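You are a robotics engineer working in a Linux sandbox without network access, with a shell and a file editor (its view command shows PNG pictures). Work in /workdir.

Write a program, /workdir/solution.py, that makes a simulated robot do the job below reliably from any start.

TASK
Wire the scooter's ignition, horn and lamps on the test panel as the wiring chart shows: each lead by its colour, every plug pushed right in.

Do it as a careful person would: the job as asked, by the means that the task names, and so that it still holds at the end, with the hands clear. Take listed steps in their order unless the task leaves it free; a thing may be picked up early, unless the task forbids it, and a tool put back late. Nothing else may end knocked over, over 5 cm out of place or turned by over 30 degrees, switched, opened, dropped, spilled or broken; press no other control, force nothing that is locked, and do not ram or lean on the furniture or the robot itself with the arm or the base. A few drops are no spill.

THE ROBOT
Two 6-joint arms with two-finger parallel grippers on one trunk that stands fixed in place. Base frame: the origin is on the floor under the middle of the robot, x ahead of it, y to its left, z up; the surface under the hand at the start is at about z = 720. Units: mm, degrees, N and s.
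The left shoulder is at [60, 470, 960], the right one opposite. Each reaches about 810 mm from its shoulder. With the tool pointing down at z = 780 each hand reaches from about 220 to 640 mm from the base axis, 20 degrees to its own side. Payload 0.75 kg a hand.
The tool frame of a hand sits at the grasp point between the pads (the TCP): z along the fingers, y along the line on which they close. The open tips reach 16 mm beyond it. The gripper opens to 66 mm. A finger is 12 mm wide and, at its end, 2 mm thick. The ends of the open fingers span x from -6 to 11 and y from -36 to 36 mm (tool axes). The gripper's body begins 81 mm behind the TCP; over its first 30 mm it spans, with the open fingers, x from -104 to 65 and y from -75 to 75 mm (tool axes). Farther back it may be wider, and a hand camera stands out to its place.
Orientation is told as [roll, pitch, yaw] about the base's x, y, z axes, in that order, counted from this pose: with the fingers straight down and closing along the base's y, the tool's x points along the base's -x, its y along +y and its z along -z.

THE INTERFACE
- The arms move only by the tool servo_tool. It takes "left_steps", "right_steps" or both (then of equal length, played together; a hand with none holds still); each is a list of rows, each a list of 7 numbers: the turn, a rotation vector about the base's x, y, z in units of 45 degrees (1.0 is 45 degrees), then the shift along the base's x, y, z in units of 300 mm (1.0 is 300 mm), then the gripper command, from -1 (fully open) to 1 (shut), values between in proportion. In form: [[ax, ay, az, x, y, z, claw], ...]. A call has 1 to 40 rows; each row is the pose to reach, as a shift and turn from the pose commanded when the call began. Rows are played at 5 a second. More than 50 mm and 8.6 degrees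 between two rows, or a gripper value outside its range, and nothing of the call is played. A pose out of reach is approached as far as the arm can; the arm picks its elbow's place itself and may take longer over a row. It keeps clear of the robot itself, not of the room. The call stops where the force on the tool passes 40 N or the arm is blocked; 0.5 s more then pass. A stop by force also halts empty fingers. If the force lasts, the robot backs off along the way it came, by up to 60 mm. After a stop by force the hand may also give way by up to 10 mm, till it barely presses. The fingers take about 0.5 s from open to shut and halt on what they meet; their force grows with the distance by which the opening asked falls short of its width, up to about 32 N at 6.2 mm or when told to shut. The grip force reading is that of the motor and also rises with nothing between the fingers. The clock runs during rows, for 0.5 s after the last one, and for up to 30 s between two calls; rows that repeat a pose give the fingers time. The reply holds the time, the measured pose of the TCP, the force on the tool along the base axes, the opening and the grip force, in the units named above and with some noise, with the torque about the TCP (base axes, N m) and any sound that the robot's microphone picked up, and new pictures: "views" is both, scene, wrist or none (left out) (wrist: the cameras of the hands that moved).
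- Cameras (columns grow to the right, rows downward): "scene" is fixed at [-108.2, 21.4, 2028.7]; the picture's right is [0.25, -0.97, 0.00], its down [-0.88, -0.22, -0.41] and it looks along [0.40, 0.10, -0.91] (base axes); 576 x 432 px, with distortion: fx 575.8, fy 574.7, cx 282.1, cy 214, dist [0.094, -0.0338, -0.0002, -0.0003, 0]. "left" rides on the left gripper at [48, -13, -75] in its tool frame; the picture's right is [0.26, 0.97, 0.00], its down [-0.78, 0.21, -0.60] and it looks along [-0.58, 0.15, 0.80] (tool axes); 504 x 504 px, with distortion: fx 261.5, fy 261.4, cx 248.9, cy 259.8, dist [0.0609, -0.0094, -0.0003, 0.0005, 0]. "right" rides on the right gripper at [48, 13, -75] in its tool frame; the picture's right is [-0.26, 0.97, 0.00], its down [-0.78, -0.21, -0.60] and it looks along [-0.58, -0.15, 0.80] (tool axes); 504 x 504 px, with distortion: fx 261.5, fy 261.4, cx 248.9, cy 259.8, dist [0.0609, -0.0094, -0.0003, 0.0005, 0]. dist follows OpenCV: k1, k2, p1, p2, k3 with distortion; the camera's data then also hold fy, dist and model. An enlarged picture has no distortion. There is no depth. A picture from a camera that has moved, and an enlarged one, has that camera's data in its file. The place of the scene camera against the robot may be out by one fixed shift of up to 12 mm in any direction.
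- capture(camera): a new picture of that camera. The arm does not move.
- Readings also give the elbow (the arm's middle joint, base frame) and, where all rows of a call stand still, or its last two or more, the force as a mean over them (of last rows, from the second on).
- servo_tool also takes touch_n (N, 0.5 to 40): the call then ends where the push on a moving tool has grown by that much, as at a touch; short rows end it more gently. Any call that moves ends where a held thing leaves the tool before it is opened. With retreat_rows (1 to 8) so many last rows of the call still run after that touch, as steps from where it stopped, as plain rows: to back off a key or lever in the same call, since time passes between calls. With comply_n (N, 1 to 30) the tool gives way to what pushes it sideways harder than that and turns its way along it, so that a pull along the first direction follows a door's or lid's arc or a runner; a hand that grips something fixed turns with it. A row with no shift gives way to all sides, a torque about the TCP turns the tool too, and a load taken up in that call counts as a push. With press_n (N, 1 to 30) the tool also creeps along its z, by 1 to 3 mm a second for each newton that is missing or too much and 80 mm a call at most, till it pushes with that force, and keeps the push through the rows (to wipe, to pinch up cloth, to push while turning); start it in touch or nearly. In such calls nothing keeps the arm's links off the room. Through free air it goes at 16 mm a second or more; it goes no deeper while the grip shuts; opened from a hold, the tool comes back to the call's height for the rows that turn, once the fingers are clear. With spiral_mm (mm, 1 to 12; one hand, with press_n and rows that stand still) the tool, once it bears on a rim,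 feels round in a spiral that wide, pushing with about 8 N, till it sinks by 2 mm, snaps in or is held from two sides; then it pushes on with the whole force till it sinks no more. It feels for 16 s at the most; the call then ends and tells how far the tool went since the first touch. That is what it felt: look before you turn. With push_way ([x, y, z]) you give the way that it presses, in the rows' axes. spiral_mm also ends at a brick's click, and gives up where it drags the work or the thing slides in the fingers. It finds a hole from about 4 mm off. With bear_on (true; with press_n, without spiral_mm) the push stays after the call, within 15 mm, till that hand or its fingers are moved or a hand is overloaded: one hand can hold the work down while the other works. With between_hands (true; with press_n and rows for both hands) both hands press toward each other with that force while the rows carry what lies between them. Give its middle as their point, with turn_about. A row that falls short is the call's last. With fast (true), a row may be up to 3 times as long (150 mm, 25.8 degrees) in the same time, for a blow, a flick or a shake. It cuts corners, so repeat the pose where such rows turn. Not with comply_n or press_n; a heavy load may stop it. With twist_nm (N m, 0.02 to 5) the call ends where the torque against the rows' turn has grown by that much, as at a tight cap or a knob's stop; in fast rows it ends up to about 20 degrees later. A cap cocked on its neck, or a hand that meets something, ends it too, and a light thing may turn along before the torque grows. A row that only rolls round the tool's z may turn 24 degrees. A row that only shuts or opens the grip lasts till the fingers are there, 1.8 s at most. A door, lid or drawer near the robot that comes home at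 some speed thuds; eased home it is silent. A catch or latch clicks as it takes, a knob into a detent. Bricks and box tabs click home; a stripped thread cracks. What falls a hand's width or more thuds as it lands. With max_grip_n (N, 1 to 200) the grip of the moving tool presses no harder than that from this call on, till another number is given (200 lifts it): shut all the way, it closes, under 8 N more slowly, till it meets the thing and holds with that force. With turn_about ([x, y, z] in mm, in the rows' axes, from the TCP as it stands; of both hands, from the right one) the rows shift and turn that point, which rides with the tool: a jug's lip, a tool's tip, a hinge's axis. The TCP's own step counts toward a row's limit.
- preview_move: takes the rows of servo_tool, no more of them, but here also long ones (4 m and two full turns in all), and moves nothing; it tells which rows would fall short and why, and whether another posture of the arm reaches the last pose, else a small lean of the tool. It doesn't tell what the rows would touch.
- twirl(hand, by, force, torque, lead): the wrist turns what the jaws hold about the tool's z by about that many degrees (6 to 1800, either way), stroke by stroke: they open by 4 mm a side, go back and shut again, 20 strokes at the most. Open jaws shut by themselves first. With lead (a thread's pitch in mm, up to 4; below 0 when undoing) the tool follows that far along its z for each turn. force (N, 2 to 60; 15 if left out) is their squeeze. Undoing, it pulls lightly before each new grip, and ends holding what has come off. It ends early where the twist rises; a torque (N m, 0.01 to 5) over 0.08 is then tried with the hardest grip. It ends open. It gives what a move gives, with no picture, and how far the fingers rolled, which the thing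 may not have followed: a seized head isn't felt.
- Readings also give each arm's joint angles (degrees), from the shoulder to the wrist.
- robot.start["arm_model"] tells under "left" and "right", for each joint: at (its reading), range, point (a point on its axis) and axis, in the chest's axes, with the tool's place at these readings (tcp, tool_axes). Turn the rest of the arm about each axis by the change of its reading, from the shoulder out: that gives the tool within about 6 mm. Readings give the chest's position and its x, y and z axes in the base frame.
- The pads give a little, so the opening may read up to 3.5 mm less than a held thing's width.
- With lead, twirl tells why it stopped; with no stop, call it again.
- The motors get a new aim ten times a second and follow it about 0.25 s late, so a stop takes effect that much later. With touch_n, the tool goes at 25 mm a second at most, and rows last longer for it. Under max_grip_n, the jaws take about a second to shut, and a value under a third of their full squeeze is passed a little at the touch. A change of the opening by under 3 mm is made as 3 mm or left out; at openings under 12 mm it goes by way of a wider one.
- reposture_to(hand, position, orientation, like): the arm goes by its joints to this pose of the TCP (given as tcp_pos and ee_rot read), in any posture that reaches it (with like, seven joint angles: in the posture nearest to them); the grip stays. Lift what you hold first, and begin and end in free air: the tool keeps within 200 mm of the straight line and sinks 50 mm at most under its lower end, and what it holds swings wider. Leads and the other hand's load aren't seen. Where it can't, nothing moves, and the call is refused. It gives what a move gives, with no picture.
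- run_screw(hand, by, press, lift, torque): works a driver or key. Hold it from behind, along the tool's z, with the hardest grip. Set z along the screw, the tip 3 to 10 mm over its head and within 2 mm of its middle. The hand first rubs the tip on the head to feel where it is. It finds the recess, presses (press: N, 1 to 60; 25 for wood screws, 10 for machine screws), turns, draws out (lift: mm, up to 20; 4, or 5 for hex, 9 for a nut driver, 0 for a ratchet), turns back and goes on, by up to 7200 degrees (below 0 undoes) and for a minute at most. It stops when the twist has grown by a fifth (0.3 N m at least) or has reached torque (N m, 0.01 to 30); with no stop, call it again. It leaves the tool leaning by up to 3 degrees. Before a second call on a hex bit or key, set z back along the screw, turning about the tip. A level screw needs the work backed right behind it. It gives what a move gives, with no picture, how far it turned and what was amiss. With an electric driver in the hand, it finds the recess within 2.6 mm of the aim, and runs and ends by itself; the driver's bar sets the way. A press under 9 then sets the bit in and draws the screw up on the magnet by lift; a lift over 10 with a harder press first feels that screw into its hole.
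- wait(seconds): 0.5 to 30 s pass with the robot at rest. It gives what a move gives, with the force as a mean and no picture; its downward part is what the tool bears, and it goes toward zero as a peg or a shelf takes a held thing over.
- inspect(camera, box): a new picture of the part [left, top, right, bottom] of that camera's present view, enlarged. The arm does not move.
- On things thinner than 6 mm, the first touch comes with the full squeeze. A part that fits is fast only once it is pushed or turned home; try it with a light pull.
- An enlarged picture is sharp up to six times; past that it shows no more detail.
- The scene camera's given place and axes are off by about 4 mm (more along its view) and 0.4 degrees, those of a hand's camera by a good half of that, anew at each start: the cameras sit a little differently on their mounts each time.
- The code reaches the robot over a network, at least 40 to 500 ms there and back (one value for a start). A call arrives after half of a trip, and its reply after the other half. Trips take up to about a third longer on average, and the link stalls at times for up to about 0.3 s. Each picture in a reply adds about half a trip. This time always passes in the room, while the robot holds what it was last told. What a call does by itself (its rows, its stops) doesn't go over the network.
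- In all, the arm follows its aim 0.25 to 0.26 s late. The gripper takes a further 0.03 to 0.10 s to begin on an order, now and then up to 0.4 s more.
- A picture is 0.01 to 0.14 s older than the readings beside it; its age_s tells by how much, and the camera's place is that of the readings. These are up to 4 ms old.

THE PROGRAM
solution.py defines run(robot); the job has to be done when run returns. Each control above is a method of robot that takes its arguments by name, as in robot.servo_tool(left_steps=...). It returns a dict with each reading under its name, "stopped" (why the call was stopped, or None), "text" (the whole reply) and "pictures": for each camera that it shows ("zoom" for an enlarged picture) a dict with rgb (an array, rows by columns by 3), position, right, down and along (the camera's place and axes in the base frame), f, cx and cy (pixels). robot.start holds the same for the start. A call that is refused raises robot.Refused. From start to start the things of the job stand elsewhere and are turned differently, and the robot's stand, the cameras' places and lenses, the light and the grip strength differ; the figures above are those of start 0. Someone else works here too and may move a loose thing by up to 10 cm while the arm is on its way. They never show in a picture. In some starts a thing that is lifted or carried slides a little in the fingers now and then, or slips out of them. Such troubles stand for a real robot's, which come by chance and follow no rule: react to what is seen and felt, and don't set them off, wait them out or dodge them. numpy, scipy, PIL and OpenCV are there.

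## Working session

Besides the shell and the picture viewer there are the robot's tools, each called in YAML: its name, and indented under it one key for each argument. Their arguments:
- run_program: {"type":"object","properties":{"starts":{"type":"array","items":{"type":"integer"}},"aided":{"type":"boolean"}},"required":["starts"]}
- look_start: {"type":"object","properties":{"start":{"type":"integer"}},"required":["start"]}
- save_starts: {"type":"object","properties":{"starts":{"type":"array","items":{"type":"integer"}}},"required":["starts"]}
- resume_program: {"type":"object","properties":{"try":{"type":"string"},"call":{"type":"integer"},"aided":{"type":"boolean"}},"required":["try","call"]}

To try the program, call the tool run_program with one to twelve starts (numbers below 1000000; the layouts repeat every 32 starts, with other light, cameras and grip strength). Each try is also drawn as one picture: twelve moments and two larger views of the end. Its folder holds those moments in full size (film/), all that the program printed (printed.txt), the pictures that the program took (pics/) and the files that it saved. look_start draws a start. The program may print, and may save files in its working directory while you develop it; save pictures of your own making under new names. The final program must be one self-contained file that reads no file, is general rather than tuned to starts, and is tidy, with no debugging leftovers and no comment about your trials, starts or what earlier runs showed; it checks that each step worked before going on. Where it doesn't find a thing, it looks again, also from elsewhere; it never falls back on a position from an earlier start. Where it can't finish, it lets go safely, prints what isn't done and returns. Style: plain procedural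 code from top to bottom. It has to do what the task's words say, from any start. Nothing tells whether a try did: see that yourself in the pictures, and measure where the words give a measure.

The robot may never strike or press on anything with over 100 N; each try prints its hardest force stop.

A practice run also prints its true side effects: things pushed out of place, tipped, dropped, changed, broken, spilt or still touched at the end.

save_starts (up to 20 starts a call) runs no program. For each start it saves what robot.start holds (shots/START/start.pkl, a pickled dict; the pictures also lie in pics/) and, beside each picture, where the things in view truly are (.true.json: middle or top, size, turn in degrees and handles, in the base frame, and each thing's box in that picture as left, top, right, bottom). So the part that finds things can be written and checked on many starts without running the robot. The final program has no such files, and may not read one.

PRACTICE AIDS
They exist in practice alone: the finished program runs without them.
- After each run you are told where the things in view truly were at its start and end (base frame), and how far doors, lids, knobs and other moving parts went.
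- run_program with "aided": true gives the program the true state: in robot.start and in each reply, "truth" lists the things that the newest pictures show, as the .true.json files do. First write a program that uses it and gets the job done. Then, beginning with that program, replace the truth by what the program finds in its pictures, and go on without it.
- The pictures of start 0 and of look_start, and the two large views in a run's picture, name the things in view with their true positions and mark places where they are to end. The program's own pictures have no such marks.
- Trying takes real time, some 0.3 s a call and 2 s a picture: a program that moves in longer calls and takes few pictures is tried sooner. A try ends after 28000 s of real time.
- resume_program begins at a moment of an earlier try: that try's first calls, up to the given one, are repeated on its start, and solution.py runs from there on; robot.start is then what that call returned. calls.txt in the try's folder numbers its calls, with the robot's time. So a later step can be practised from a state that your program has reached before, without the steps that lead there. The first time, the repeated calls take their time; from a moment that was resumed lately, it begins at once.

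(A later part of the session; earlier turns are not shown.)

```bash
cd /workdir && cat core.py plug.py
```

```text
import cv2
import numpy as np
from scipy.ndimage import gaussian_filter1d
from scipy.spatial.transform import Rotation

# ---------------------------------------------------------------- geometry

inv, norm = np.linalg.inv, np.linalg.norm
UP = np.array([0.0, 0.0, 1.0])


def unit(v):
    return np.asarray(v, float) / max(norm(v), 1e-9)


def wrap(angle):
    return (angle + 180) % 360 - 180


def turn(vector):
    """Rotation matrix of a rotation vector in degrees."""
    return cv2.Rodrigues(np.radians(np.array(vector, float)))[0]


def zyz(a, b, c=0.0):
    return turn([0, 0, a]) @ turn([0, b, 0]) @ turn([0, 0, c])


def frame(R=np.eye(3), p=(0, 0, 0)):
    T = np.eye(4)
    T[:3, :3], T[:3, 3] = R, p
    return T


def nudge(v):
    return frame(turn(v[:3]), v[3:6])


def twist(T):
    return np.r_[Rotation.from_matrix(T[:3, :3]).as_rotvec(degrees=True), T[:3, 3]]


def apply(T, points):
    return np.asarray(points, float) @ T[:3, :3].T + T[:3, 3]


def attitude(heading, tilt):
    """Tool axes with the fingers swung from straight down toward a heading; the camera is below them if tilt > 0."""
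    return zyz(heading, 180 - tilt)


# ---------------------------------------------------------------- arm model

SIDE = {'left': -1, 'right': 1}
UPPER_ARM, FOREARM, HAND, CRANK = 305.94, 300.0, 200.0, 11.31
LIMITS = np.array([[-170, -100, 30, -160, 8, -163], [170, 67, 170, 160, 115, 163]], float)
SOFTNESS = np.array([0.5, 0.23, 0.235, 0.68, 0.46, 0.8])  # degrees per N m
state = {}


def forward(hand, q):
    forearm = zyz(q[0], q[1] + q[2])
    R = forearm @ zyz(*q[3:])
    wrist = state[hand]['shoulder'] + UPPER_ARM * zyz(q[0], q[1] + CRANK)[:, 2] + FOREARM * forearm[:, 2]
    return frame(R, wrist + HAND * R[:, 2])


def inverse(hand, T):
    """Elbow-up joint angles for a tool pose in the base frame, clipped to the arm's length."""
    w = T[:3, 3] - HAND * T[:3, 2] - state[hand]['shoulder']
    d = np.clip(norm(w), 20, UPPER_ARM + FOREARM - 0.01)
    lean = np.degrees(np.arctan2(np.hypot(w[0], w[1]), w[2]))
    upper = lean - np.degrees(np.arccos((UPPER_ARM ** 2 + d * d - FOREARM ** 2) / (2 * UPPER_ARM * d)))
    fore = lean + np.degrees(np.arccos((FOREARM ** 2 + d * d - UPPER_ARM ** 2) / (2 * FOREARM * d)))
    waist = np.degrees(np.arctan2(w[1], w[0]))
    W = zyz(waist, fore).T @ T[:3, :3]
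    wrist = np.degrees([np.arctan2(W[1, 2], W[0, 2]), np.arccos(np.clip(W[2, 2], -1, 1)), np.arctan2(W[2, 1], -W[2, 0])])
    return np.r_[waist, upper - CRANK, fore - upper + CRANK, wrist]


def gravity_load(q):
    """Rough torque of the arm's own weight on each joint, in N m."""
    upper, fore = zyz(q[0], q[1] + CRANK), zyz(q[0], q[1] + q[2])
    tool = fore @ zyz(*q[3:])
    wrist = 0.95 * (90 * tool[:, 2] - 8 * tool[:, 0])
    elbow = wrist + 1.36 * FOREARM * fore[:, 2]
    shoulder = elbow + 2.24 * UPPER_ARM * upper[:, 2]
    axes = [UP, upper[:, 1], upper[:, 1], fore[:, 2], fore @ zyz(q[3], 0)[:, 1], tool[:, 2]]
    return np.array([m[0] * a[1] - m[1] * a[0] for m, a in zip([shoulder, shoulder, elbow, wrist, wrist, wrist], axes)]) * 9.81e-3


# The calibration vector holds the panel's pose, then for each arm: joint offsets, joint sag per N m,
# the error of the arm's foot, that of the camera's mount, and a remainder that only holds near the last look.
ARM_SPREAD = np.r_[[2.0] * 6, 0.001, 0.15, 0.2, 0.6, 0.6, 0.3, [0.15] * 3, [1.0] * 3, [0.3] * 3, [2.0] * 3, [0.15] * 3, [0.7] * 3]
OFFSET, SAG, FOOT, MOUNT, REST = (slice(6 * i, 6 * i + 6) for i in range(5))


def arm_part(hand):
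    return slice(6, 36) if hand == 'left' else slice(36, 66)


def nearness(hand, q):
    return np.exp(-np.abs(q - state[hand]['seen_at']).max() / 25)


def true_tool(hand, q, x=None):
    """Where the tool really is over the panel when the joints read q."""
    x = state['x'] if x is None else x
    arm = x[arm_part(hand)]
    foot = frame(p=state[hand]['shoulder'])
    T = foot @ nudge(arm[FOOT]) @ inv(foot) @ forward(hand, q + arm[OFFSET] + arm[SAG] * gravity_load(q))
    return inv(nudge(x[:6])) @ T @ nudge(arm[REST] * nearness(hand, q))


def tool_camera(hand, x=None):
    x = state['x'] if x is None else x
    return state[hand]['mount'] @ nudge(x[arm_part(hand)][MOUNT])


def joints_for(hand, T):
    """The joint readings at which the tool really is at T."""
    aim = nudge(state['x'][:6]) @ T
    for _ in range(3):
        q = inverse(hand, aim)
        aim = forward(hand, q) @ inv(true_tool(hand, q)) @ T
    return inverse(hand, aim)


def tool(hand):
    return true_tool(hand, state[hand]['q'])


def jacobian(function, x, steps):
    base = function(x)
    return np.stack([(function(x + np.eye(len(x))[i] * s) - base) / s if s else 0 * base for i, s in enumerate(steps)], 1)


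def calibrate(hand, residual):
    """Kalman update of the calibration; residual(x) is in units of its own noise."""
    x0, P = state['x'], state['P']
    steps = np.zeros(len(x0))
    steps[:6] = steps[arm_part(hand)] = 0.01
    x = x0
    for _ in range(3):
        A = jacobian(residual, x, steps)
        gain = P @ A.T @ inv(A @ P @ A.T + np.eye(len(A)))
        x, before = x0 - gain @ (residual(x) - A @ (x - x0)), x
        if np.abs(x - before).max() < 0.5:
            break
    keep = np.eye(len(x)) - gain @ A
    state['x'], state['P'] = x, keep @ P @ keep.T + gain @ gain.T


# ---------------------------------------------------------------- motion

def take_readings(reply):
    state['reply'] = reply
    state['snaps'] += 'snap' in reply.get('text', '')
    for hand in SIDE:
        R = Rotation.from_euler('xyz', reply[hand + '_ee_rot'], degrees=True).as_matrix() @ attitude(0, 0)
        arm = state[hand]
        arm['q'] = inverse(hand, frame(R, reply[hand + '_tcp_pos']))
        arm['gap'] = reply[hand + '_finger_gap']
        arm['force'] = np.array(reply[hand + '_ft_force'], float)


def play(hand, aims, start, **options):
    """Send joint aims as rows, counted from the aim that the arm now holds."""
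    claw = float(np.clip(1 - state[hand]['opening'] / 33, -1, 1))
    poses = [forward(hand, start)]
    for a, b in zip([start] + aims, aims):
        for n in range(1, 200):
            part = [forward(hand, a + (b - a) * i / n) for i in range(n + 1)]
            steps = np.array([twist(inv(before) @ after) for before, after in zip(part, part[1:])])
            if norm(steps[:, :3], axis=1).max() < 7.5 and norm(steps[:, 3:], axis=1).max() < 42:
                break
        poses += part[1:]
    for first in range(0, len(poses) - 1, 40):
        origin = poses[first]
        rows = [[*map(float, twist(T @ inv(origin))[:3] / 45), *map(float, (T[:3, 3] - origin[:3, 3]) / 300), claw]
                for T in poses[first + 1:first + 41]]
        take_readings(state['robot'].servo_tool(**{hand + '_steps': rows}, **options))
        if state['reply']['stopped']:
            note(hand, 'STOP', state[hand]['force'], state['reply']['stopped'][:100])  # DEBUG
            return False
    return True


def friction_band(load):
    """How far each joint's aim must lead before the joint moves, in degrees."""
    return np.array([0.1, 0.15, 0.1, 0.1, 0.1, 0.05]) + np.array([0, 0.075, 0.03, 0, 0, 0]) * np.abs(load)


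def follow(hand, path, hold=0, **options):
    """Run through joint readings, leading each joint by about the width of its friction band."""
    arm = state[hand]
    start, slack = arm['q'], arm['slack']
    band = friction_band(gravity_load(path[-1]))
    aims, lead, before = [], slack, start
    for q in path:
        lead = np.where(np.abs(q - before) > 0.025, band * np.sign(q - before), lead)
        aims.append(q + lead)
        before = q
    done = play(hand, aims + aims[-1:] * hold, start + slack, **options)
    arm['slack'] = np.where(np.abs(arm['q'] - start) > 1.0, lead, np.clip(aims[-1] - arm['q'], -band, band))
    return done


def settle(hand, T, tolerance=0.5, tries=4):
    """Correct by the readings until the tool is at T."""
    for _ in range(tries):
        miss = twist(inv(T) @ tool(hand))
        if norm(miss[3:]) < tolerance and norm(miss[:3]) < 0.7 + tolerance / 3:
            return True
        follow(hand, [joints_for(hand, T)], hold=1)
    return False


def line(hand, start, end, step):
    """Joint readings along a straight move of the tool."""
    change = twist(end @ inv(start))[:3]
    n = int(max(norm(end[:3, 3] - start[:3, 3]) / step, norm(change) / 6)) + 1
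    return [joints_for(hand, frame(turn(change * s) @ start[:3, :3], start[:3, 3] + (end[:3, 3] - start[:3, 3]) * s))
            for s in np.arange(1, n + 1) / n]


def glide(hand, T, step=20, hold=1, **options):
    return follow(hand, line(hand, tool(hand), T, step), hold, **options)


def bring_to(hand, q, place, point=(0, 0, 0)):
    """The same wrist angles, with the other joints changed to put a point of the tool at a place."""
    def miss(v):
        return apply(true_tool(hand, np.r_[v, q[3:]]), point) - place

    v = q[:3]
    for _ in range(4):
        A = jacobian(miss, v, [0.01] * 3)
        v = np.maximum(v - inv(A.T @ A + 0.05 * np.eye(3)) @ A.T @ miss(v), [-180, -180, 20])
    return np.r_[v, q[3:]]


def yielding(hand, q, point, force):
    """How far the joints' aims must lie beyond q for a point of the tool to push down with this force."""
    A = jacobian(lambda v: apply(true_tool(hand, v), point), q, [0.01] * 6)
    torque = np.degrees(A.T @ force) / 1000
    return SOFTNESS * torque + friction_band(gravity_load(q) - torque) * [0, 0.8, 0, 0, 0, 0]


def set_opening(hand, opening, rows=2, **options):
    state[hand]['opening'] = opening
    q = state[hand]['q']
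    play(hand, [q] * rows, q, **options)


def start_up(robot):
    state['robot'], state['snaps'] = robot, 0
    for hand in SIDE:
        shoulder = np.array(robot.start['arm_model'][hand]['point'][1]) + np.round(robot.start['chest position'])
        state[hand] = dict(shoulder=shoulder, opening=66.0, plug=None, slack=np.zeros(6), seen_at=np.zeros(6))
        right, along = unit([-0.256 * SIDE[hand], 0.9667, 0]), unit([-0.5768, -0.1528 * SIDE[hand], 0.8025])
        state[hand]['mount'] = frame(np.c_[right, np.cross(along, right), along], [47.7, 12.65 * SIDE[hand], -75.25])
    take_readings(robot.start)


# ---------------------------------------------------------------- outlines

def sample(image, uv):
    uv = uv.astype(np.float32).reshape(len(uv), -1, 2)
    return cv2.remap(image, uv, None, cv2.INTER_LINEAR)


def spaced(lines):
    """Points along lines given as (start, end, count), and the lines' directions there."""
    return np.array([(a + (b - a) * s, unit(b - a)) for a, b, n in lines for s in (np.arange(n) + 0.7) / (n + 0.4)]).transpose(1, 0, 2)


def find_edges(pic, points, ways, reach):
    """The strongest edges within reach mm of the given edge points: pixels, normals, strengths and pixels to the mm."""
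    uv = pixels(pic, points)
    along = pixels(pic, points + ways) - uv
    along /= norm(along, axis=1)[:, None] + 1e-9
    normal = along[:, ::-1] * [1, -1]
    scale = pic['f'] / norm(points.mean(0) - pic['T'][:3, 3])
    reach = max(reach * scale, 1.2)
    offsets = np.arange(-np.ceil(reach) - 3, np.ceil(reach) + 3.1, 0.5)
    across = uv[:, None] + normal[:, None] * offsets[:, None]
    image = np.sqrt(pic['rgb'].astype(np.float32))
    profile = np.mean([sample(image, across + along[:, None] * s * scale) for s in (-0.6, -0.3, 0, 0.3, 0.6)], 0)
    slope = norm(gaussian_filter1d(profile, 1.5, axis=1, order=1), axis=2)
    crest = (slope[:, 1:-1] >= slope[:, 2:]) & (slope[:, 1:-1] > slope[:, :-2])
    i = (np.sqrt(slope[:, 1:-1]) * crest * np.exp(-0.7 * (offsets[1:-1] / reach) ** 2)).argmax(1) + 1
    a, b, c = (slope[np.arange(len(i)), i + k] for k in (-1, 0, 1))
    shift = offsets[i] + np.clip(0.25 * (a - c) / (a - 2 * b + c - 1e-9), -0.5, 0.5)
    return uv + normal * shift[:, None], normal, b, scale


def fit_outline(pics, outline, P, spread, reaches):
    """Fit a thing's pose to its edges in the pictures. Gives the pose and the share of its edges that were met."""
    v, prior = np.zeros(6), 1 / np.array(spread, float)
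    for reach in reaches:
        pose, seen = P @ nudge(v), []
        for pic in pics:
            points, ways = outline(apply(inv(pose), pic['T'][:3, 3]))
            seen.append((pic, points, *find_edges(pic, apply(pose, points), ways @ pose[:3, :3].T, reach)))

        def misses(v):
            return np.concatenate([((pixels(pic, apply(P @ nudge(v), points)) - uv) * normal).sum(1) / np.hypot(0.3, 0.06 * scale)
                                   for pic, points, uv, normal, _, scale in seen])

        clear = np.clip(np.concatenate([s[4] for s in seen]) / 0.2 - 0.3, 0, 1)
        for tolerance in np.array([5, 3, 2]) * max(reach, 0.6):
            weight = clear / np.sqrt(1 + (misses(v) / tolerance) ** 4)
            A = np.vstack([jacobian(misses, v, [0.01] * 6) * weight[:, None], np.diag(prior)])
            v = v - np.linalg.lstsq(A, np.r_[weight * misses(v), prior * v], rcond=None)[0]
    return P @ nudge(v), float(np.mean(clear / (1 + (misses(v) / 1.6) ** 4)))


def finger_outline(eye):
    corners = np.array([[12.2, 47.2, -6], [8.9, 33.35, 16], [-1.4, 33.25, 16], [-9.3, 35.45, -6]])
    return spaced([(a * [1, s, 1], b * [1, s, 1], n) for s in (-1, 1) for a, b, n in zip(corners, corners[1:], (8, 5, 8))])


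def find_fingers(hand, pics):
    """Correct the camera's place on the hand by the open fingertips, which stay dark in all the pictures."""
    dark = np.max([cv2.GaussianBlur(pic['rgb'], (0, 0), 0.6).mean(2) for pic in pics], 0).clip(0, 100).astype(np.float32)
    pic = dict(pics[0], rgb=cv2.merge([dark] * 3), T=state[hand]['mount'])
    points, ways = finger_outline(None)
    outward = np.cross(ways, points - pic['T'][:3, 3]) * np.sign(points[:, 1:2])
    outward /= norm(outward, axis=1)[:, None]
    shifts = np.mgrid[-8:8.1:0.7, -8:8.1:0.7, -8:8.1:2].reshape(3, -1).T @ pic['T'][:3, :3].T
    outer, inner = (sample(dark, pixels(pic, shifts[:, None] + points + s * outward)) for s in (1, -1))
    start = frame(p=shifts[np.abs((outer - inner).mean(1)).argmax()])
    P, share = fit_outline([pic], finger_outline, start, [0.3] * 3 + [3] * 3, [1, 0.7, 0.5])
    if share > 0.5:
        tip = apply(inv(pic['T']) @ P, FINGERTIP)
        calibrate(hand, lambda x: (apply(inv(tool_camera(hand, x)), FINGERTIP) - tip) / [0.2, 0.2, 0.7])
    note(hand, 'fingers', share, state['x'][arm_part(hand)][:24], state['x'][:6])  # DEBUG


# ---------------------------------------------------------------- plugs
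# A plug's frame sits in the middle of its eight-sided body, z toward the pin, x out of one of the flats.

RADIUS, BODY, PIN_TIP, TAIL = 6.5, 12.5, 26.5, 22.5
FINGERTIP = np.array([3.7, 0.0, 16.0])
HUES = {'red': (3, 10, 0.5), 'yellow': (52, 11, 0.6), 'green': (131, 25, 0.35), 'blue': (219, 13, 0.45), 'purple': (284, 25, 0.35)}
HOPS = [s * np.array(hop) for s in (-1, 1) for hop in [(0, 18, 0, 0, 0, 0), (0, 36, 0, 0, 0, 0), (0, 0, 0, 8, 0, 0), (0, 0, 0, 0, 0, 3.5), (0, 0, 0, 0, 0, 7)]]


def colour_map(rgb, colour):
    """How much each pixel looks like a lead of this colour, from 0 to 1."""
    hue, saturation, value = cv2.split(cv2.cvtColor(cv2.GaussianBlur(rgb, (0, 0), 0.7).astype(np.float32) / 255, cv2.COLOR_RGB2HSV))
    if colour == 'white':
        light = np.clip(np.percentile(value, 75), 0.36, 0.75)
        return np.clip((0.26 - saturation) / 0.08, 0, 1) * np.clip((value / light - 0.8) / 0.35, 0, 1)
    middle, width, least = HUES[colour]
    least = least - 0.15 * (value > 0.98)  # overexposure washes a colour out
    return (np.clip((width - np.abs(wrap(hue - middle))) / 4 + 0.5, 0, 1) * np.clip((saturation - least) / 0.15 + 0.5, 0, 1)
            * np.clip((value - 0.1) / 0.08, 0, 1))


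def heading_of(v):
    return np.degrees(np.arctan2(v[1], v[0]))


def plug_frame(centre, axis, up=UP):
    side = unit(np.cross(axis, up + np.array([1e-6, 2e-6, 0])))
    return frame(np.c_[np.cross(side, axis), side, axis], centre)


def lying_plug(x, y, z, heading):
    return plug_frame((x, y, z), zyz(heading, 90)[:, 2])


def plug_outline(eye):
    """The edges of a plug that are seen from this place in its frame."""
    flats = np.array([zyz(45 * i, 90)[:, 2] for i in range(8)])
    corners = RADIUS * (flats + np.roll(flats, -1, 0)) / (1 + np.sqrt(0.5))
    facing = flats @ eye - RADIUS > 0.08 * norm(eye)
    end = BODY * UP
    lines = [(corners[i] - end, corners[i] + end, 8) for i in range(8) if facing[i] or facing[i - 7]]
    lines += [(corners[i - 1] + s * end, corners[i] + s * end, 3) for i in range(8) for s in (-1, 1)
              if facing[i] or (s * eye[2] - BODY > 0.35 * norm(eye) and s > 0)]
    side = unit(np.cross(UP, eye))
    for s, length, wide, narrow in ((-1, TAIL - BODY, 4.4, 2.5), (1, PIN_TIP - BODY - 3, 1.5, 1.5)):
        hidden = max(0, BODY - s * eye[2]) / max(norm(eye[:2]), 1) * RADIUS / length
        if hidden < 0.6:
            for base, top in ((k * wide * side + s * end, k * narrow * side + s * (BODY + length) * UP) for k in (-1, 1)):
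                lines.append((base + (top - base) * hidden, top, 3))
            lines += [(PIN_TIP * UP - 0.3 * side, PIN_TIP * UP + 0.3 * side, 2)] * (s > 0)
    return spaced(lines or [(corners[i - 1] - end, corners[i] - end, 3) for i in range(8)])


def plug_likeness(pic, tint, centres, axes):
    """For many poses at once: how much of the plug's shape has the colour, less how much of its surroundings has."""
    inside = [(a, b, 0) for a in (-10, -5, 0, 5, 10) for b in (-5, 0, 5)] + [(-16, 2, 0), (-16, -2, 0), (-20, 0, 0), (-24, 0, 0)]
    outside = [(a, s * b, c) for s in (-1, 1) for a, b, c in
               [(-9, 9.5, 0), (-3, 9.5, 0), (3, 9.5, 0), (9, 9.5, 0), (-16, 6.5, -1), (-21, 5.5, -1), (15, 3.5, 1), (15, 5.5, 1)]]
    a, b, beyond = np.array(inside + outside, float).T[:, :, None]
    view = centres - pic['T'][:3, 3]
    view /= norm(view, axis=1)[:, None]
    side = np.cross(axes, view)
    side /= norm(side, axis=1)[:, None] + 1e-9
    cap = np.cross(view, side) * RADIUS * np.abs((axes * view).sum(1))[:, None]
    values = sample(tint, pixels(pic, centres[:, None] + a * axes[:, None] + b * side[:, None] + beyond * cap[:, None]))
    return values[:, :len(inside)].mean(1) - values[:, len(inside):].mean(1)


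def match_plug(pic, colour, P, spread, sway):
    """The pose near P whose shape fits the colour best, without sinking into the board or shrinking to an end-on view.
    spread: how far its middle may be off (3 x 3); sway: how far its direction may."""
    random = np.random.default_rng(0)
    tint = cv2.GaussianBlur(colour_map(pic['rgb'], colour), (0, 0), 0.8 * pic['f'] / norm(P[:3, 3] - pic['T'][:3, 3]))
    guesses = np.r_[P[:3, 3], P[:3, 2]] + np.c_[random.normal(size=(3000, 3)) @ spread, random.normal(size=(3000, 3)) * sway]
    for size in (1.5, 1.0, 0.6, 0.3, 0):
        guesses[:, 3:] /= norm(guesses[:, 3:], axis=1)[:, None]
        sunk = BOARD_Z + RADIUS + BODY * np.abs(guesses[:, 5]) - 4 - guesses[:, 2]
        end_on = np.abs(guesses[:, 3:] @ unit(P[:3, 3] - pic['T'][:3, 3]))
        scores = plug_likeness(pic, tint, guesses[:, :3], guesses[:, 3:]) - sunk.clip(0) / 25 - 0.45 * (end_on - 0.25).clip(0)
        best = guesses[np.argsort(-scores)[:40]]
        guesses = np.repeat(best, 25, 0) + random.normal(size=(1000, 6)) * size * [1, 1, 1, 0.08, 0.08, 0.08]
    middle = best[:8].mean(0)
    return plug_frame(middle[:3], unit(middle[3:]), P[:3, 0]), scores.max()


def fit_plug(pic, P, rounds=3):
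    """Fit a plug's edges, starting at P and hopping on from the best fit so far. Gives the pose and the share of edges met."""
    spread = (10, 10, 15, 4, 4, 4)
    best = P, 0
    for hops in [[np.zeros(6)]] + [HOPS] * rounds:
        start = best[0] if best[1] > 0.55 else P
        facing = plug_frame(start[:3, 3], start[:3, 2], pic['T'][:3, 3] - start[:3, 3])
        fits = [fit_outline([pic], plug_outline, facing @ nudge(hop) @ nudge([0, 0, roll, 0, 0, 0]), spread, [2.2, 1.4, 0.8])
                for hop in hops for roll in (-15, 0, 15)]
        fits = [fit for fit in fits if abs(unit(fit[0][:3, 3] - pic['T'][:3, 3]) @ fit[0][:3, 2]) < 0.88]
        fits = [fit_outline([pic], plug_outline, pose, spread, [1.2, 0.7, 0.4]) for pose, _ in sorted(fits, key=lambda fit: -fit[1])[:3]]
        before, best = best[1], max(fits + [best], key=lambda fit: fit[1])
        if best[1] > 0.88 or best[1] < before + 0.01:
            break
    return best


def lookalikes(P, ray):
    """Poses that look much like P along a line of sight: nearer or farther, and tipped along that line."""
    across = unit(P[:3, 2] - ray * (P[:3, 2] @ ray))
    return [plug_frame(P[:3, 3] + depth * ray, unit(across + tip * ray)) for depth in (-28, -14, 0, 14) for tip in (-0.7, -0.25, 0.25, 0.7)]


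def search_fingers(pic, colour):
    """The likeliest poses of a plug anywhere between the fingers. The picture's pose and these are in the tool's frame."""
    scale = pic['f'] / norm(FINGERTIP - pic['T'][:3, 3])
    image = cv2.GaussianBlur(np.sqrt(pic['rgb'].astype(np.float32)), (0, 0), 0.35 * scale)
    slopes = [cv2.Sobel(image, -1, *order, scale=scale / 8) for order in ((1, 0), (0, 1))]
    tint = cv2.GaussianBlur(colour_map(pic['rgb'], colour), (0, 0), 0.8 * scale)
    shifts, found = lattice(np.arange(-7, 12, 2), [-0.7, 0, 0.7], np.arange(-22, 16, 0.8)), []
    for angle in range(15, 115, 6):
        P = frame(turn([0, angle, 0]), FINGERTIP)
        points, ways = plug_outline(apply(inv(P), pic['T'][:3, 3]))
        along = pixels(pic, apply(P, points + ways)) - pixels(pic, apply(P, points))
        length = norm(along, axis=1) / scale + 1e-9
        along /= scale * length[:, None]
        du, dv = (sample(slope, pixels(pic, apply(P, shifts[:, None] + points))) for slope in slopes)
        strength = norm(du * along[:, 1:] - dv * along[:, :1], axis=2)
        clear = strength / (strength + norm(du * along[:, :1] + dv * along[:, 1:], axis=2) + 0.4)
        centres = apply(P, shifts)
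        score = (clear - 0.25) @ length / 60 + 0.2 * plug_likeness(pic, tint, centres, np.tile(P[:3, 2], (len(shifts), 1)))
        found.append((score.max(), frame(P[:3, :3], centres[score.argmax()])))
    return [P for _, P in sorted(found, key=lambda fit: -fit[0])[:4]]


def spot_plugs(pic, colour):
    """Rough poses of whatever in the picture may be a plug of this colour, the likeliest first."""
    centre, half = np.array([-45, 0, PLATE_Z]), np.array([200, 480])
    plan = flatten(pic, colour_map(pic['rgb'], colour), centre, half, 1)
    blobs = cv2.GaussianBlur(plan, (0, 0), 4.5) - cv2.GaussianBlur(plan, (0, 0), 13)
    tops = np.argwhere((blobs > 0.2) & (blobs == cv2.dilate(blobs, np.ones((21, 21)))))
    found = []
    for top in sorted(tops, key=lambda top: -blobs[tuple(top)])[:10]:
        place = centre + np.r_[top - half, 0]
        ray = unit(place - pic['T'][:3, 3])
        found.append(match_plug(pic, colour, frame(p=place), 3 * np.eye(3) + 12 * np.outer(ray, ray), (10, 10, 3)))
    return [P for P, score in sorted(found, key=lambda fit: -fit[1]) if score > 0.5]
```

```bash
cd /workdir && sed -n 315,545p job.py
```

```text
    fingertip = np.array([shallow - 4.7 + 5.15 * abs(R[2, 2]), 0, 3])
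    return plug_frame(P[:3, 3], P[:3, 2]) @ frame(turn([0, 0, lean])) @ frame(R, fingertip - R @ FINGERTIP)


def hover(G, height):
    """The grasp drawn back so that the plug stays in the plane between the fingers."""
    return frame(p=height * unit(UP - G[:3, 1] * G[2, 1] - 0.2 * G[:3, 2])) @ G


def upright(H, socket, height, heading):
    """The tool's pose that holds the plug over a socket with the pin's tip at a height. H is the plug's pose in the hand."""
    plug = plug_frame((*SOCKETS[socket][:2], height + PIN_TIP), -UP, -zyz(heading, 90)[:, 2])
    return plug @ inv(plug_frame(H[:3, 3], H[:3, 2], -UP))


def plan_insertion(hand, H, socket):
    """The price and the heading of the easiest way to put the held plug into the socket."""
    if not 35 < np.degrees(np.arccos(H[2, 2])) < 66:
        return np.inf, 0
    points = hand_points(RELEASE)
    return min((max(awkwardness(hand, upright(H, socket, z, heading), points) for z in (-15, 30)) + abs(wrap(heading - 25)) / 60, heading)
               for heading in range(-130, 131, 5))


def ideal_hold(angle):
    """The pose in the hand of a plug that is held as planned."""
    return inv(grasp_pose(np.eye(4), angle)) @ plug_frame((0, 0, 0), UP)


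def insertion_price(hand, angle, socket):
    """What it will cost to put a plug that is held at this angle straight into the socket.
    The right arm is too far away to lean the last plug of a crossing lead well."""
    key = hand, angle, socket, *state['seated']
    if key not in state['prices']:
        state['prices'][key] = plan_insertion(hand, ideal_hold(angle), socket)[0] + abs(angle - GOOD_ANGLES[0]) / 6
    return state['prices'][key] + 5 * (hand == 'right' and socket in CROSSING.values())


def plan_grasp(hand, P, socket):
    """The price and the figures of the best grasp on a plug; one that has to be followed by a second grasp costs more."""
    best = np.inf, None
    regrasp = min(min(insertion_price(hand, angle, socket) for angle in GOOD_ANGLES) + 9, 22)
    if inverse(hand, nudge(state['x'][:6]) @ frame(attitude(outward(hand, P[:3, 3]), 60), P[:3, 3]))[2] < LIMITS[0, 2]:
        return best
    for angle in GOOD_ANGLES + (75, 90, 105, 120):
        onward = min(insertion_price(hand, angle, socket), regrasp)
        for opening, shallow in ((32, 0), (24, 1.4), (21, 2.9)):
            points = hand_points(opening)
            for lean in sorted([-7, 7, *range(-180, 180, 12)], key=abs):
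                G = grasp_pose(P, angle, lean, shallow)
                price = onward + shallow * 1.5 + 4 * (1 + G[2, 2])
                if price < best[0] and G[2, 2] < -0.45:
                    price += awkwardness(hand, G, points)
                    if price < best[0]:
                        best = price, (opening, angle, lean, shallow)
    return best


def easiest_grasp(P, socket):
    """The price and the hand of the best grasp on a plug."""
    return min((plan_grasp(hand, P, socket)[0], hand) for hand in SIDE)


def check_hold(hand, colour):
    """Whether the fingers hold a plug. Its pose in the hand is measured anew, and kept unless a clearer view has shown the same."""
    arm = state[hand]
    if not holding(hand):
        note(hand, 'LOST')  # DEBUG
        return False
    pic = dict(close_up(hand, apply(tool(hand), FINGERTIP), 42), T=tool_camera(hand))
    fits = [fit_plug(pic, arm['plug'], 0)]
    if fits[0][1] < 0.75:
        fits += [fit_plug(pic, H, 0) for H in search_fingers(pic, colour)]
    H, share = max(fits, key=lambda fit: fit[1])
    before, now = (pixels(pic, apply(pose, [PIN_TIP * UP, -BODY * UP])) for pose in (arm['plug'], H))
    moved = norm(now - before, axis=1).max() * norm(H[:3, 3] - pic['T'][:3, 3]) / pic['f']
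    if share > 0.56 and (moved > 0.7 or share > min(arm['clearness'], 0.75) - 0.05):
        arm['plug'], arm['clearness'] = H, share
    note(hand, 'held', share, moved, arm['plug'] is H, arm['plug'][:3, 3], np.degrees(np.arccos(arm['plug'][2, 2])), pic=pic, plug=H)  # DEBUG
    return True


def let_go(hand):
    """Open a little and draw the fingers back."""
    set_opening(hand, RELEASE, rows=3)
    glide(hand, raised(tool(hand) @ frame(p=-14 * UP), 10), step=8, hold=0)


def close_on(hand, colour, P, G):
    """Go to the grasp G on the plug at P, take it and lift it; tells whether it came.
    The fingers do not shut if they are held off, and open again if what they meet is no plug."""
    opening = state[hand]['opening']
    if glide(hand, G, step=3):
        settle(hand, G, tolerance=1, tries=2)
    note(hand, 'down', twist(inv(G) @ tool(hand)))  # DEBUG
    if norm(tool(hand)[:3, 3] - G[:3, 3]) < 7:
        set_opening(hand, 0, rows=4)
    if not holding(hand):
        set_opening(hand, opening, rows=3)
    state[hand].update(plug=inv(tool(hand)) @ P, clearness=0)
    glide(hand, raised(G, 30) if holding(hand) else hover(G, 40), step=12)
    return check_hold(hand, colour)


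def pick(hand, colour, P, socket):
    """Take the plug that was seen at P, and tell whether it came."""
    call_up(hand)
    for attempt in range(3):
        price, plan = plan_grasp(hand, P, socket)
        note(hand, 'grasp', price, plan, P[:3, 3], heading_of(P[:3, 2]))  # DEBUG
        if plan is None:
            return False
        state[hand]['opening'], *grip = plan
        planned = P
        if not travel(hand, hover(grasp_pose(P, *grip), 40), 110 if attempt == 0 else -100):
            return False
        P = measure_plug(hand, colour, P, 5, 0.2)
        if P is None:
            return False
        if norm(P[:3, 3] - planned[:3, 3]) < 6 and P[:3, 2] @ planned[:3, 2] > 0.99:
            break
    glide(hand, hover(grasp_pose(P, *grip), 9), step=10)
    P = measure_plug(hand, colour, P, 2, 0.1)
    state[hand]['shallow'] = grip[2] > 2
    return P is not None and not stands_in(P, state['seated']) and close_on(hand, colour, P, grasp_pose(P, *grip))


def carry(hand, colour, T):
    """Bring the held plug to where the tool is at T, and tell whether it is there and still held."""
    H = state[hand]['plug']
    start, end = (apply(pose, H[:3, 3])[:2] for pose in (tool(hand), T))
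    route = np.c_[np.linspace(start, end, 12), np.zeros(12)]
    loops = [(*SOCKETS[socket][:2], 7, 7, 7, 1) for socket, lead in state['seated'].items() if lead != colour]
    level = 75 if distance_to(loops, route).min() < 35 else 40 if distance_to(FIXTURES[1:2], route + PLATE_Z * UP).min() < 10 else -20
    return travel(hand, T, level if norm(end - start) > 20 else -100, [apply(H, PIN_TIP * UP)]) and check_hold(hand, colour)


# ---------------------------------------------------------------- putting a plug down for a better hold

RESTS = [(-150, y) for y in range(-240, 241, 40)] + [(x, y) for x in (-90, -45, 0, 45, 90) for y in (-245, 245)]


def plan_rest(hand, colour, socket):
    """The tool's pose that puts the held plug on the board, at a new place from which a hand can take it well.
    If the other end is plugged in, the lead swings the plug back into line with itself, so it is laid that way."""
    H = state[hand]['plug']
    held = inv(plug_frame(H[:3, 3], H[:3, 2], -UP))
    here = apply(tool(hand), H[:3, 3])[:2]
    anchors = [SOCKETS[seat][:2] for seat in sockets_of(colour)]
    root = (anchors + [state['last seen'][colour][:2]])[0]
    leads = [place[:2] for lead, place in state['last seen'].items() if lead != colour and len(sockets_of(lead)) < 2]
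    points, best = hand_points(24), (np.inf, None)
    for place in np.array(RESTS):
        if any(norm(place - anchor) > 205 for anchor in anchors):
            continue
        cost = (norm(place - here) + norm(place - SOCKETS[socket][:2])) / 100
        cost += 8 * sum(norm((place - lead) * [1, 0.7]) < 78 for lead in leads)
        cost += 8 * sum(norm(place - used) < 50 for used in state['rests'].get(socket, ()))
        for swing in (-15, 0, 15) if anchors else range(-75, 76, 15):
            P = lying_plug(*place, BOARD_Z + RADIUS + 1, heading_of(place - root) + swing)
            price = cost + (swing / 45) ** 2
            if price < best[0]:
                price += awkwardness(hand, raised(P @ held, 3), points)
            if price < best[0]:
                price += min(30, *(insertion_price(taker, angle, socket) + awkwardness(taker, grasp_pose(P, angle), points) + (taker != hand)
                                   for taker in SIDE for angle in GOOD_ANGLES))
            if price < best[0]:
                best = price, P @ held
    note(hand, 'rest', best[0], None if best[1] is None else ((best[1] @ H)[:3, 3], heading_of((best[1] @ H)[:3, 2])))  # DEBUG
    return best[1]


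def tow(hand, colour, place):
    """Carry the held plug far enough from the lead's other end, which is out of reach at this place, to draw that after it."""
    points = hand_points(0)
    poses = [true_tool(hand, bring_to(hand, state[hand]['q'], (x, y, 70))) for x, y in RESTS]
    T = min(poses, key=lambda T: abs(norm(T[:2, 3] - place[:2]) - 310) / 10 + abs(T[1, 3] - place[1]) / 40 + min(awkwardness(hand, T, points), 99))
    note(hand, 'tow', T[:3, 3])  # DEBUG
    return carry(hand, colour, T)


def lay_down(hand, colour, socket):
    """Put the held plug on the board, to be taken again with a better hold."""
    T = plan_rest(hand, colour, socket)
    if T is None:
        glide(hand, raised(tool(hand), -60), step=5, touch_n=10)
    elif carry(hand, colour, raised(T, 20)):
        glide(hand, T, step=5)
        settle(hand, T, tolerance=1.5, tries=2)
    state['last seen'][colour] = apply(tool(hand), state[hand]['plug'][:3, 3])
    state['rests'].setdefault(socket, []).append(state['last seen'][colour][:2])
    let_go(hand)


# ---------------------------------------------------------------- keeping the leads in order

def leaning_pose(hand, place, heading, way, lean):
    """The easiest pose of the tool that has the held plug at a place, with about this heading, and its tail leaning about that way."""
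    H, points = state[hand]['plug'], hand_points(0)
    options = []
    for swing, veer, more in lattice(range(-60, 46, 15), (-20, 0, 20), (-15, 0, 15)):
        R = turn((lean + more) * zyz(way + veer + 90, 90)[:, 2]) @ upright(H, 'HORN HORN', 0, heading + swing)[:3, :3]
        T = frame(R, place - R @ H[:3, 3])
        options.append((awkwardness(hand, T, points) + abs(swing) / 40 + abs(veer) / 40 + abs(more) / 20, T))
    price, T = min(options, key=lambda option: option[0])
    return T if price < np.inf else None


def wave(hand, places, level, *lean):
    """Take the held plug through these places with its tail leaning; the way to the first one keeps above a level."""
    for T in [leaning_pose(hand, place, *lean) for place in places]:
        note(hand, 'wave', None if T is None else ((T @ state[hand]['plug'])[:3, 3], heading_of(-(T @ state[hand]['plug'])[:3, 2])))  # DEBUG
        if T is not None and holding(hand):
            travel(hand, T, level, [FINGERTIP])
            level = -100
            if state.get('watch'): scene((-60, -130, 60), 300)  # DEBUG


def hang_out(hand, colour, socket):
    """Lift the lead clear of the board and set its free end down in front of the panel, pointing a way that makes it easy to take."""
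    far_row, y = SOCKETS[socket][0] > 0, SOCKETS[socket][1]
    if far_row:
        landing, way, heading, lean = (-145, np.clip(min(100 - state['x'][4], 20), y + 20, y + 110), BOARD_Z), 110, 70, 35
    else:
        landing, way, heading, lean = (-138, y - 200, BOARD_Z), -110, -90, 60
    side = 22 * far_row
    arc = apply(frame(turn([0, 0, way]), landing), [(14, side, 316), (-2, side, 245), (-74, side, 216), (-141, side, 161)])
    wave(hand, [np.r_[tool(hand)[:2, 3], 280], *arc], -100, heading, way, lean)
    state['last seen'][colour] = np.array(landing)
```

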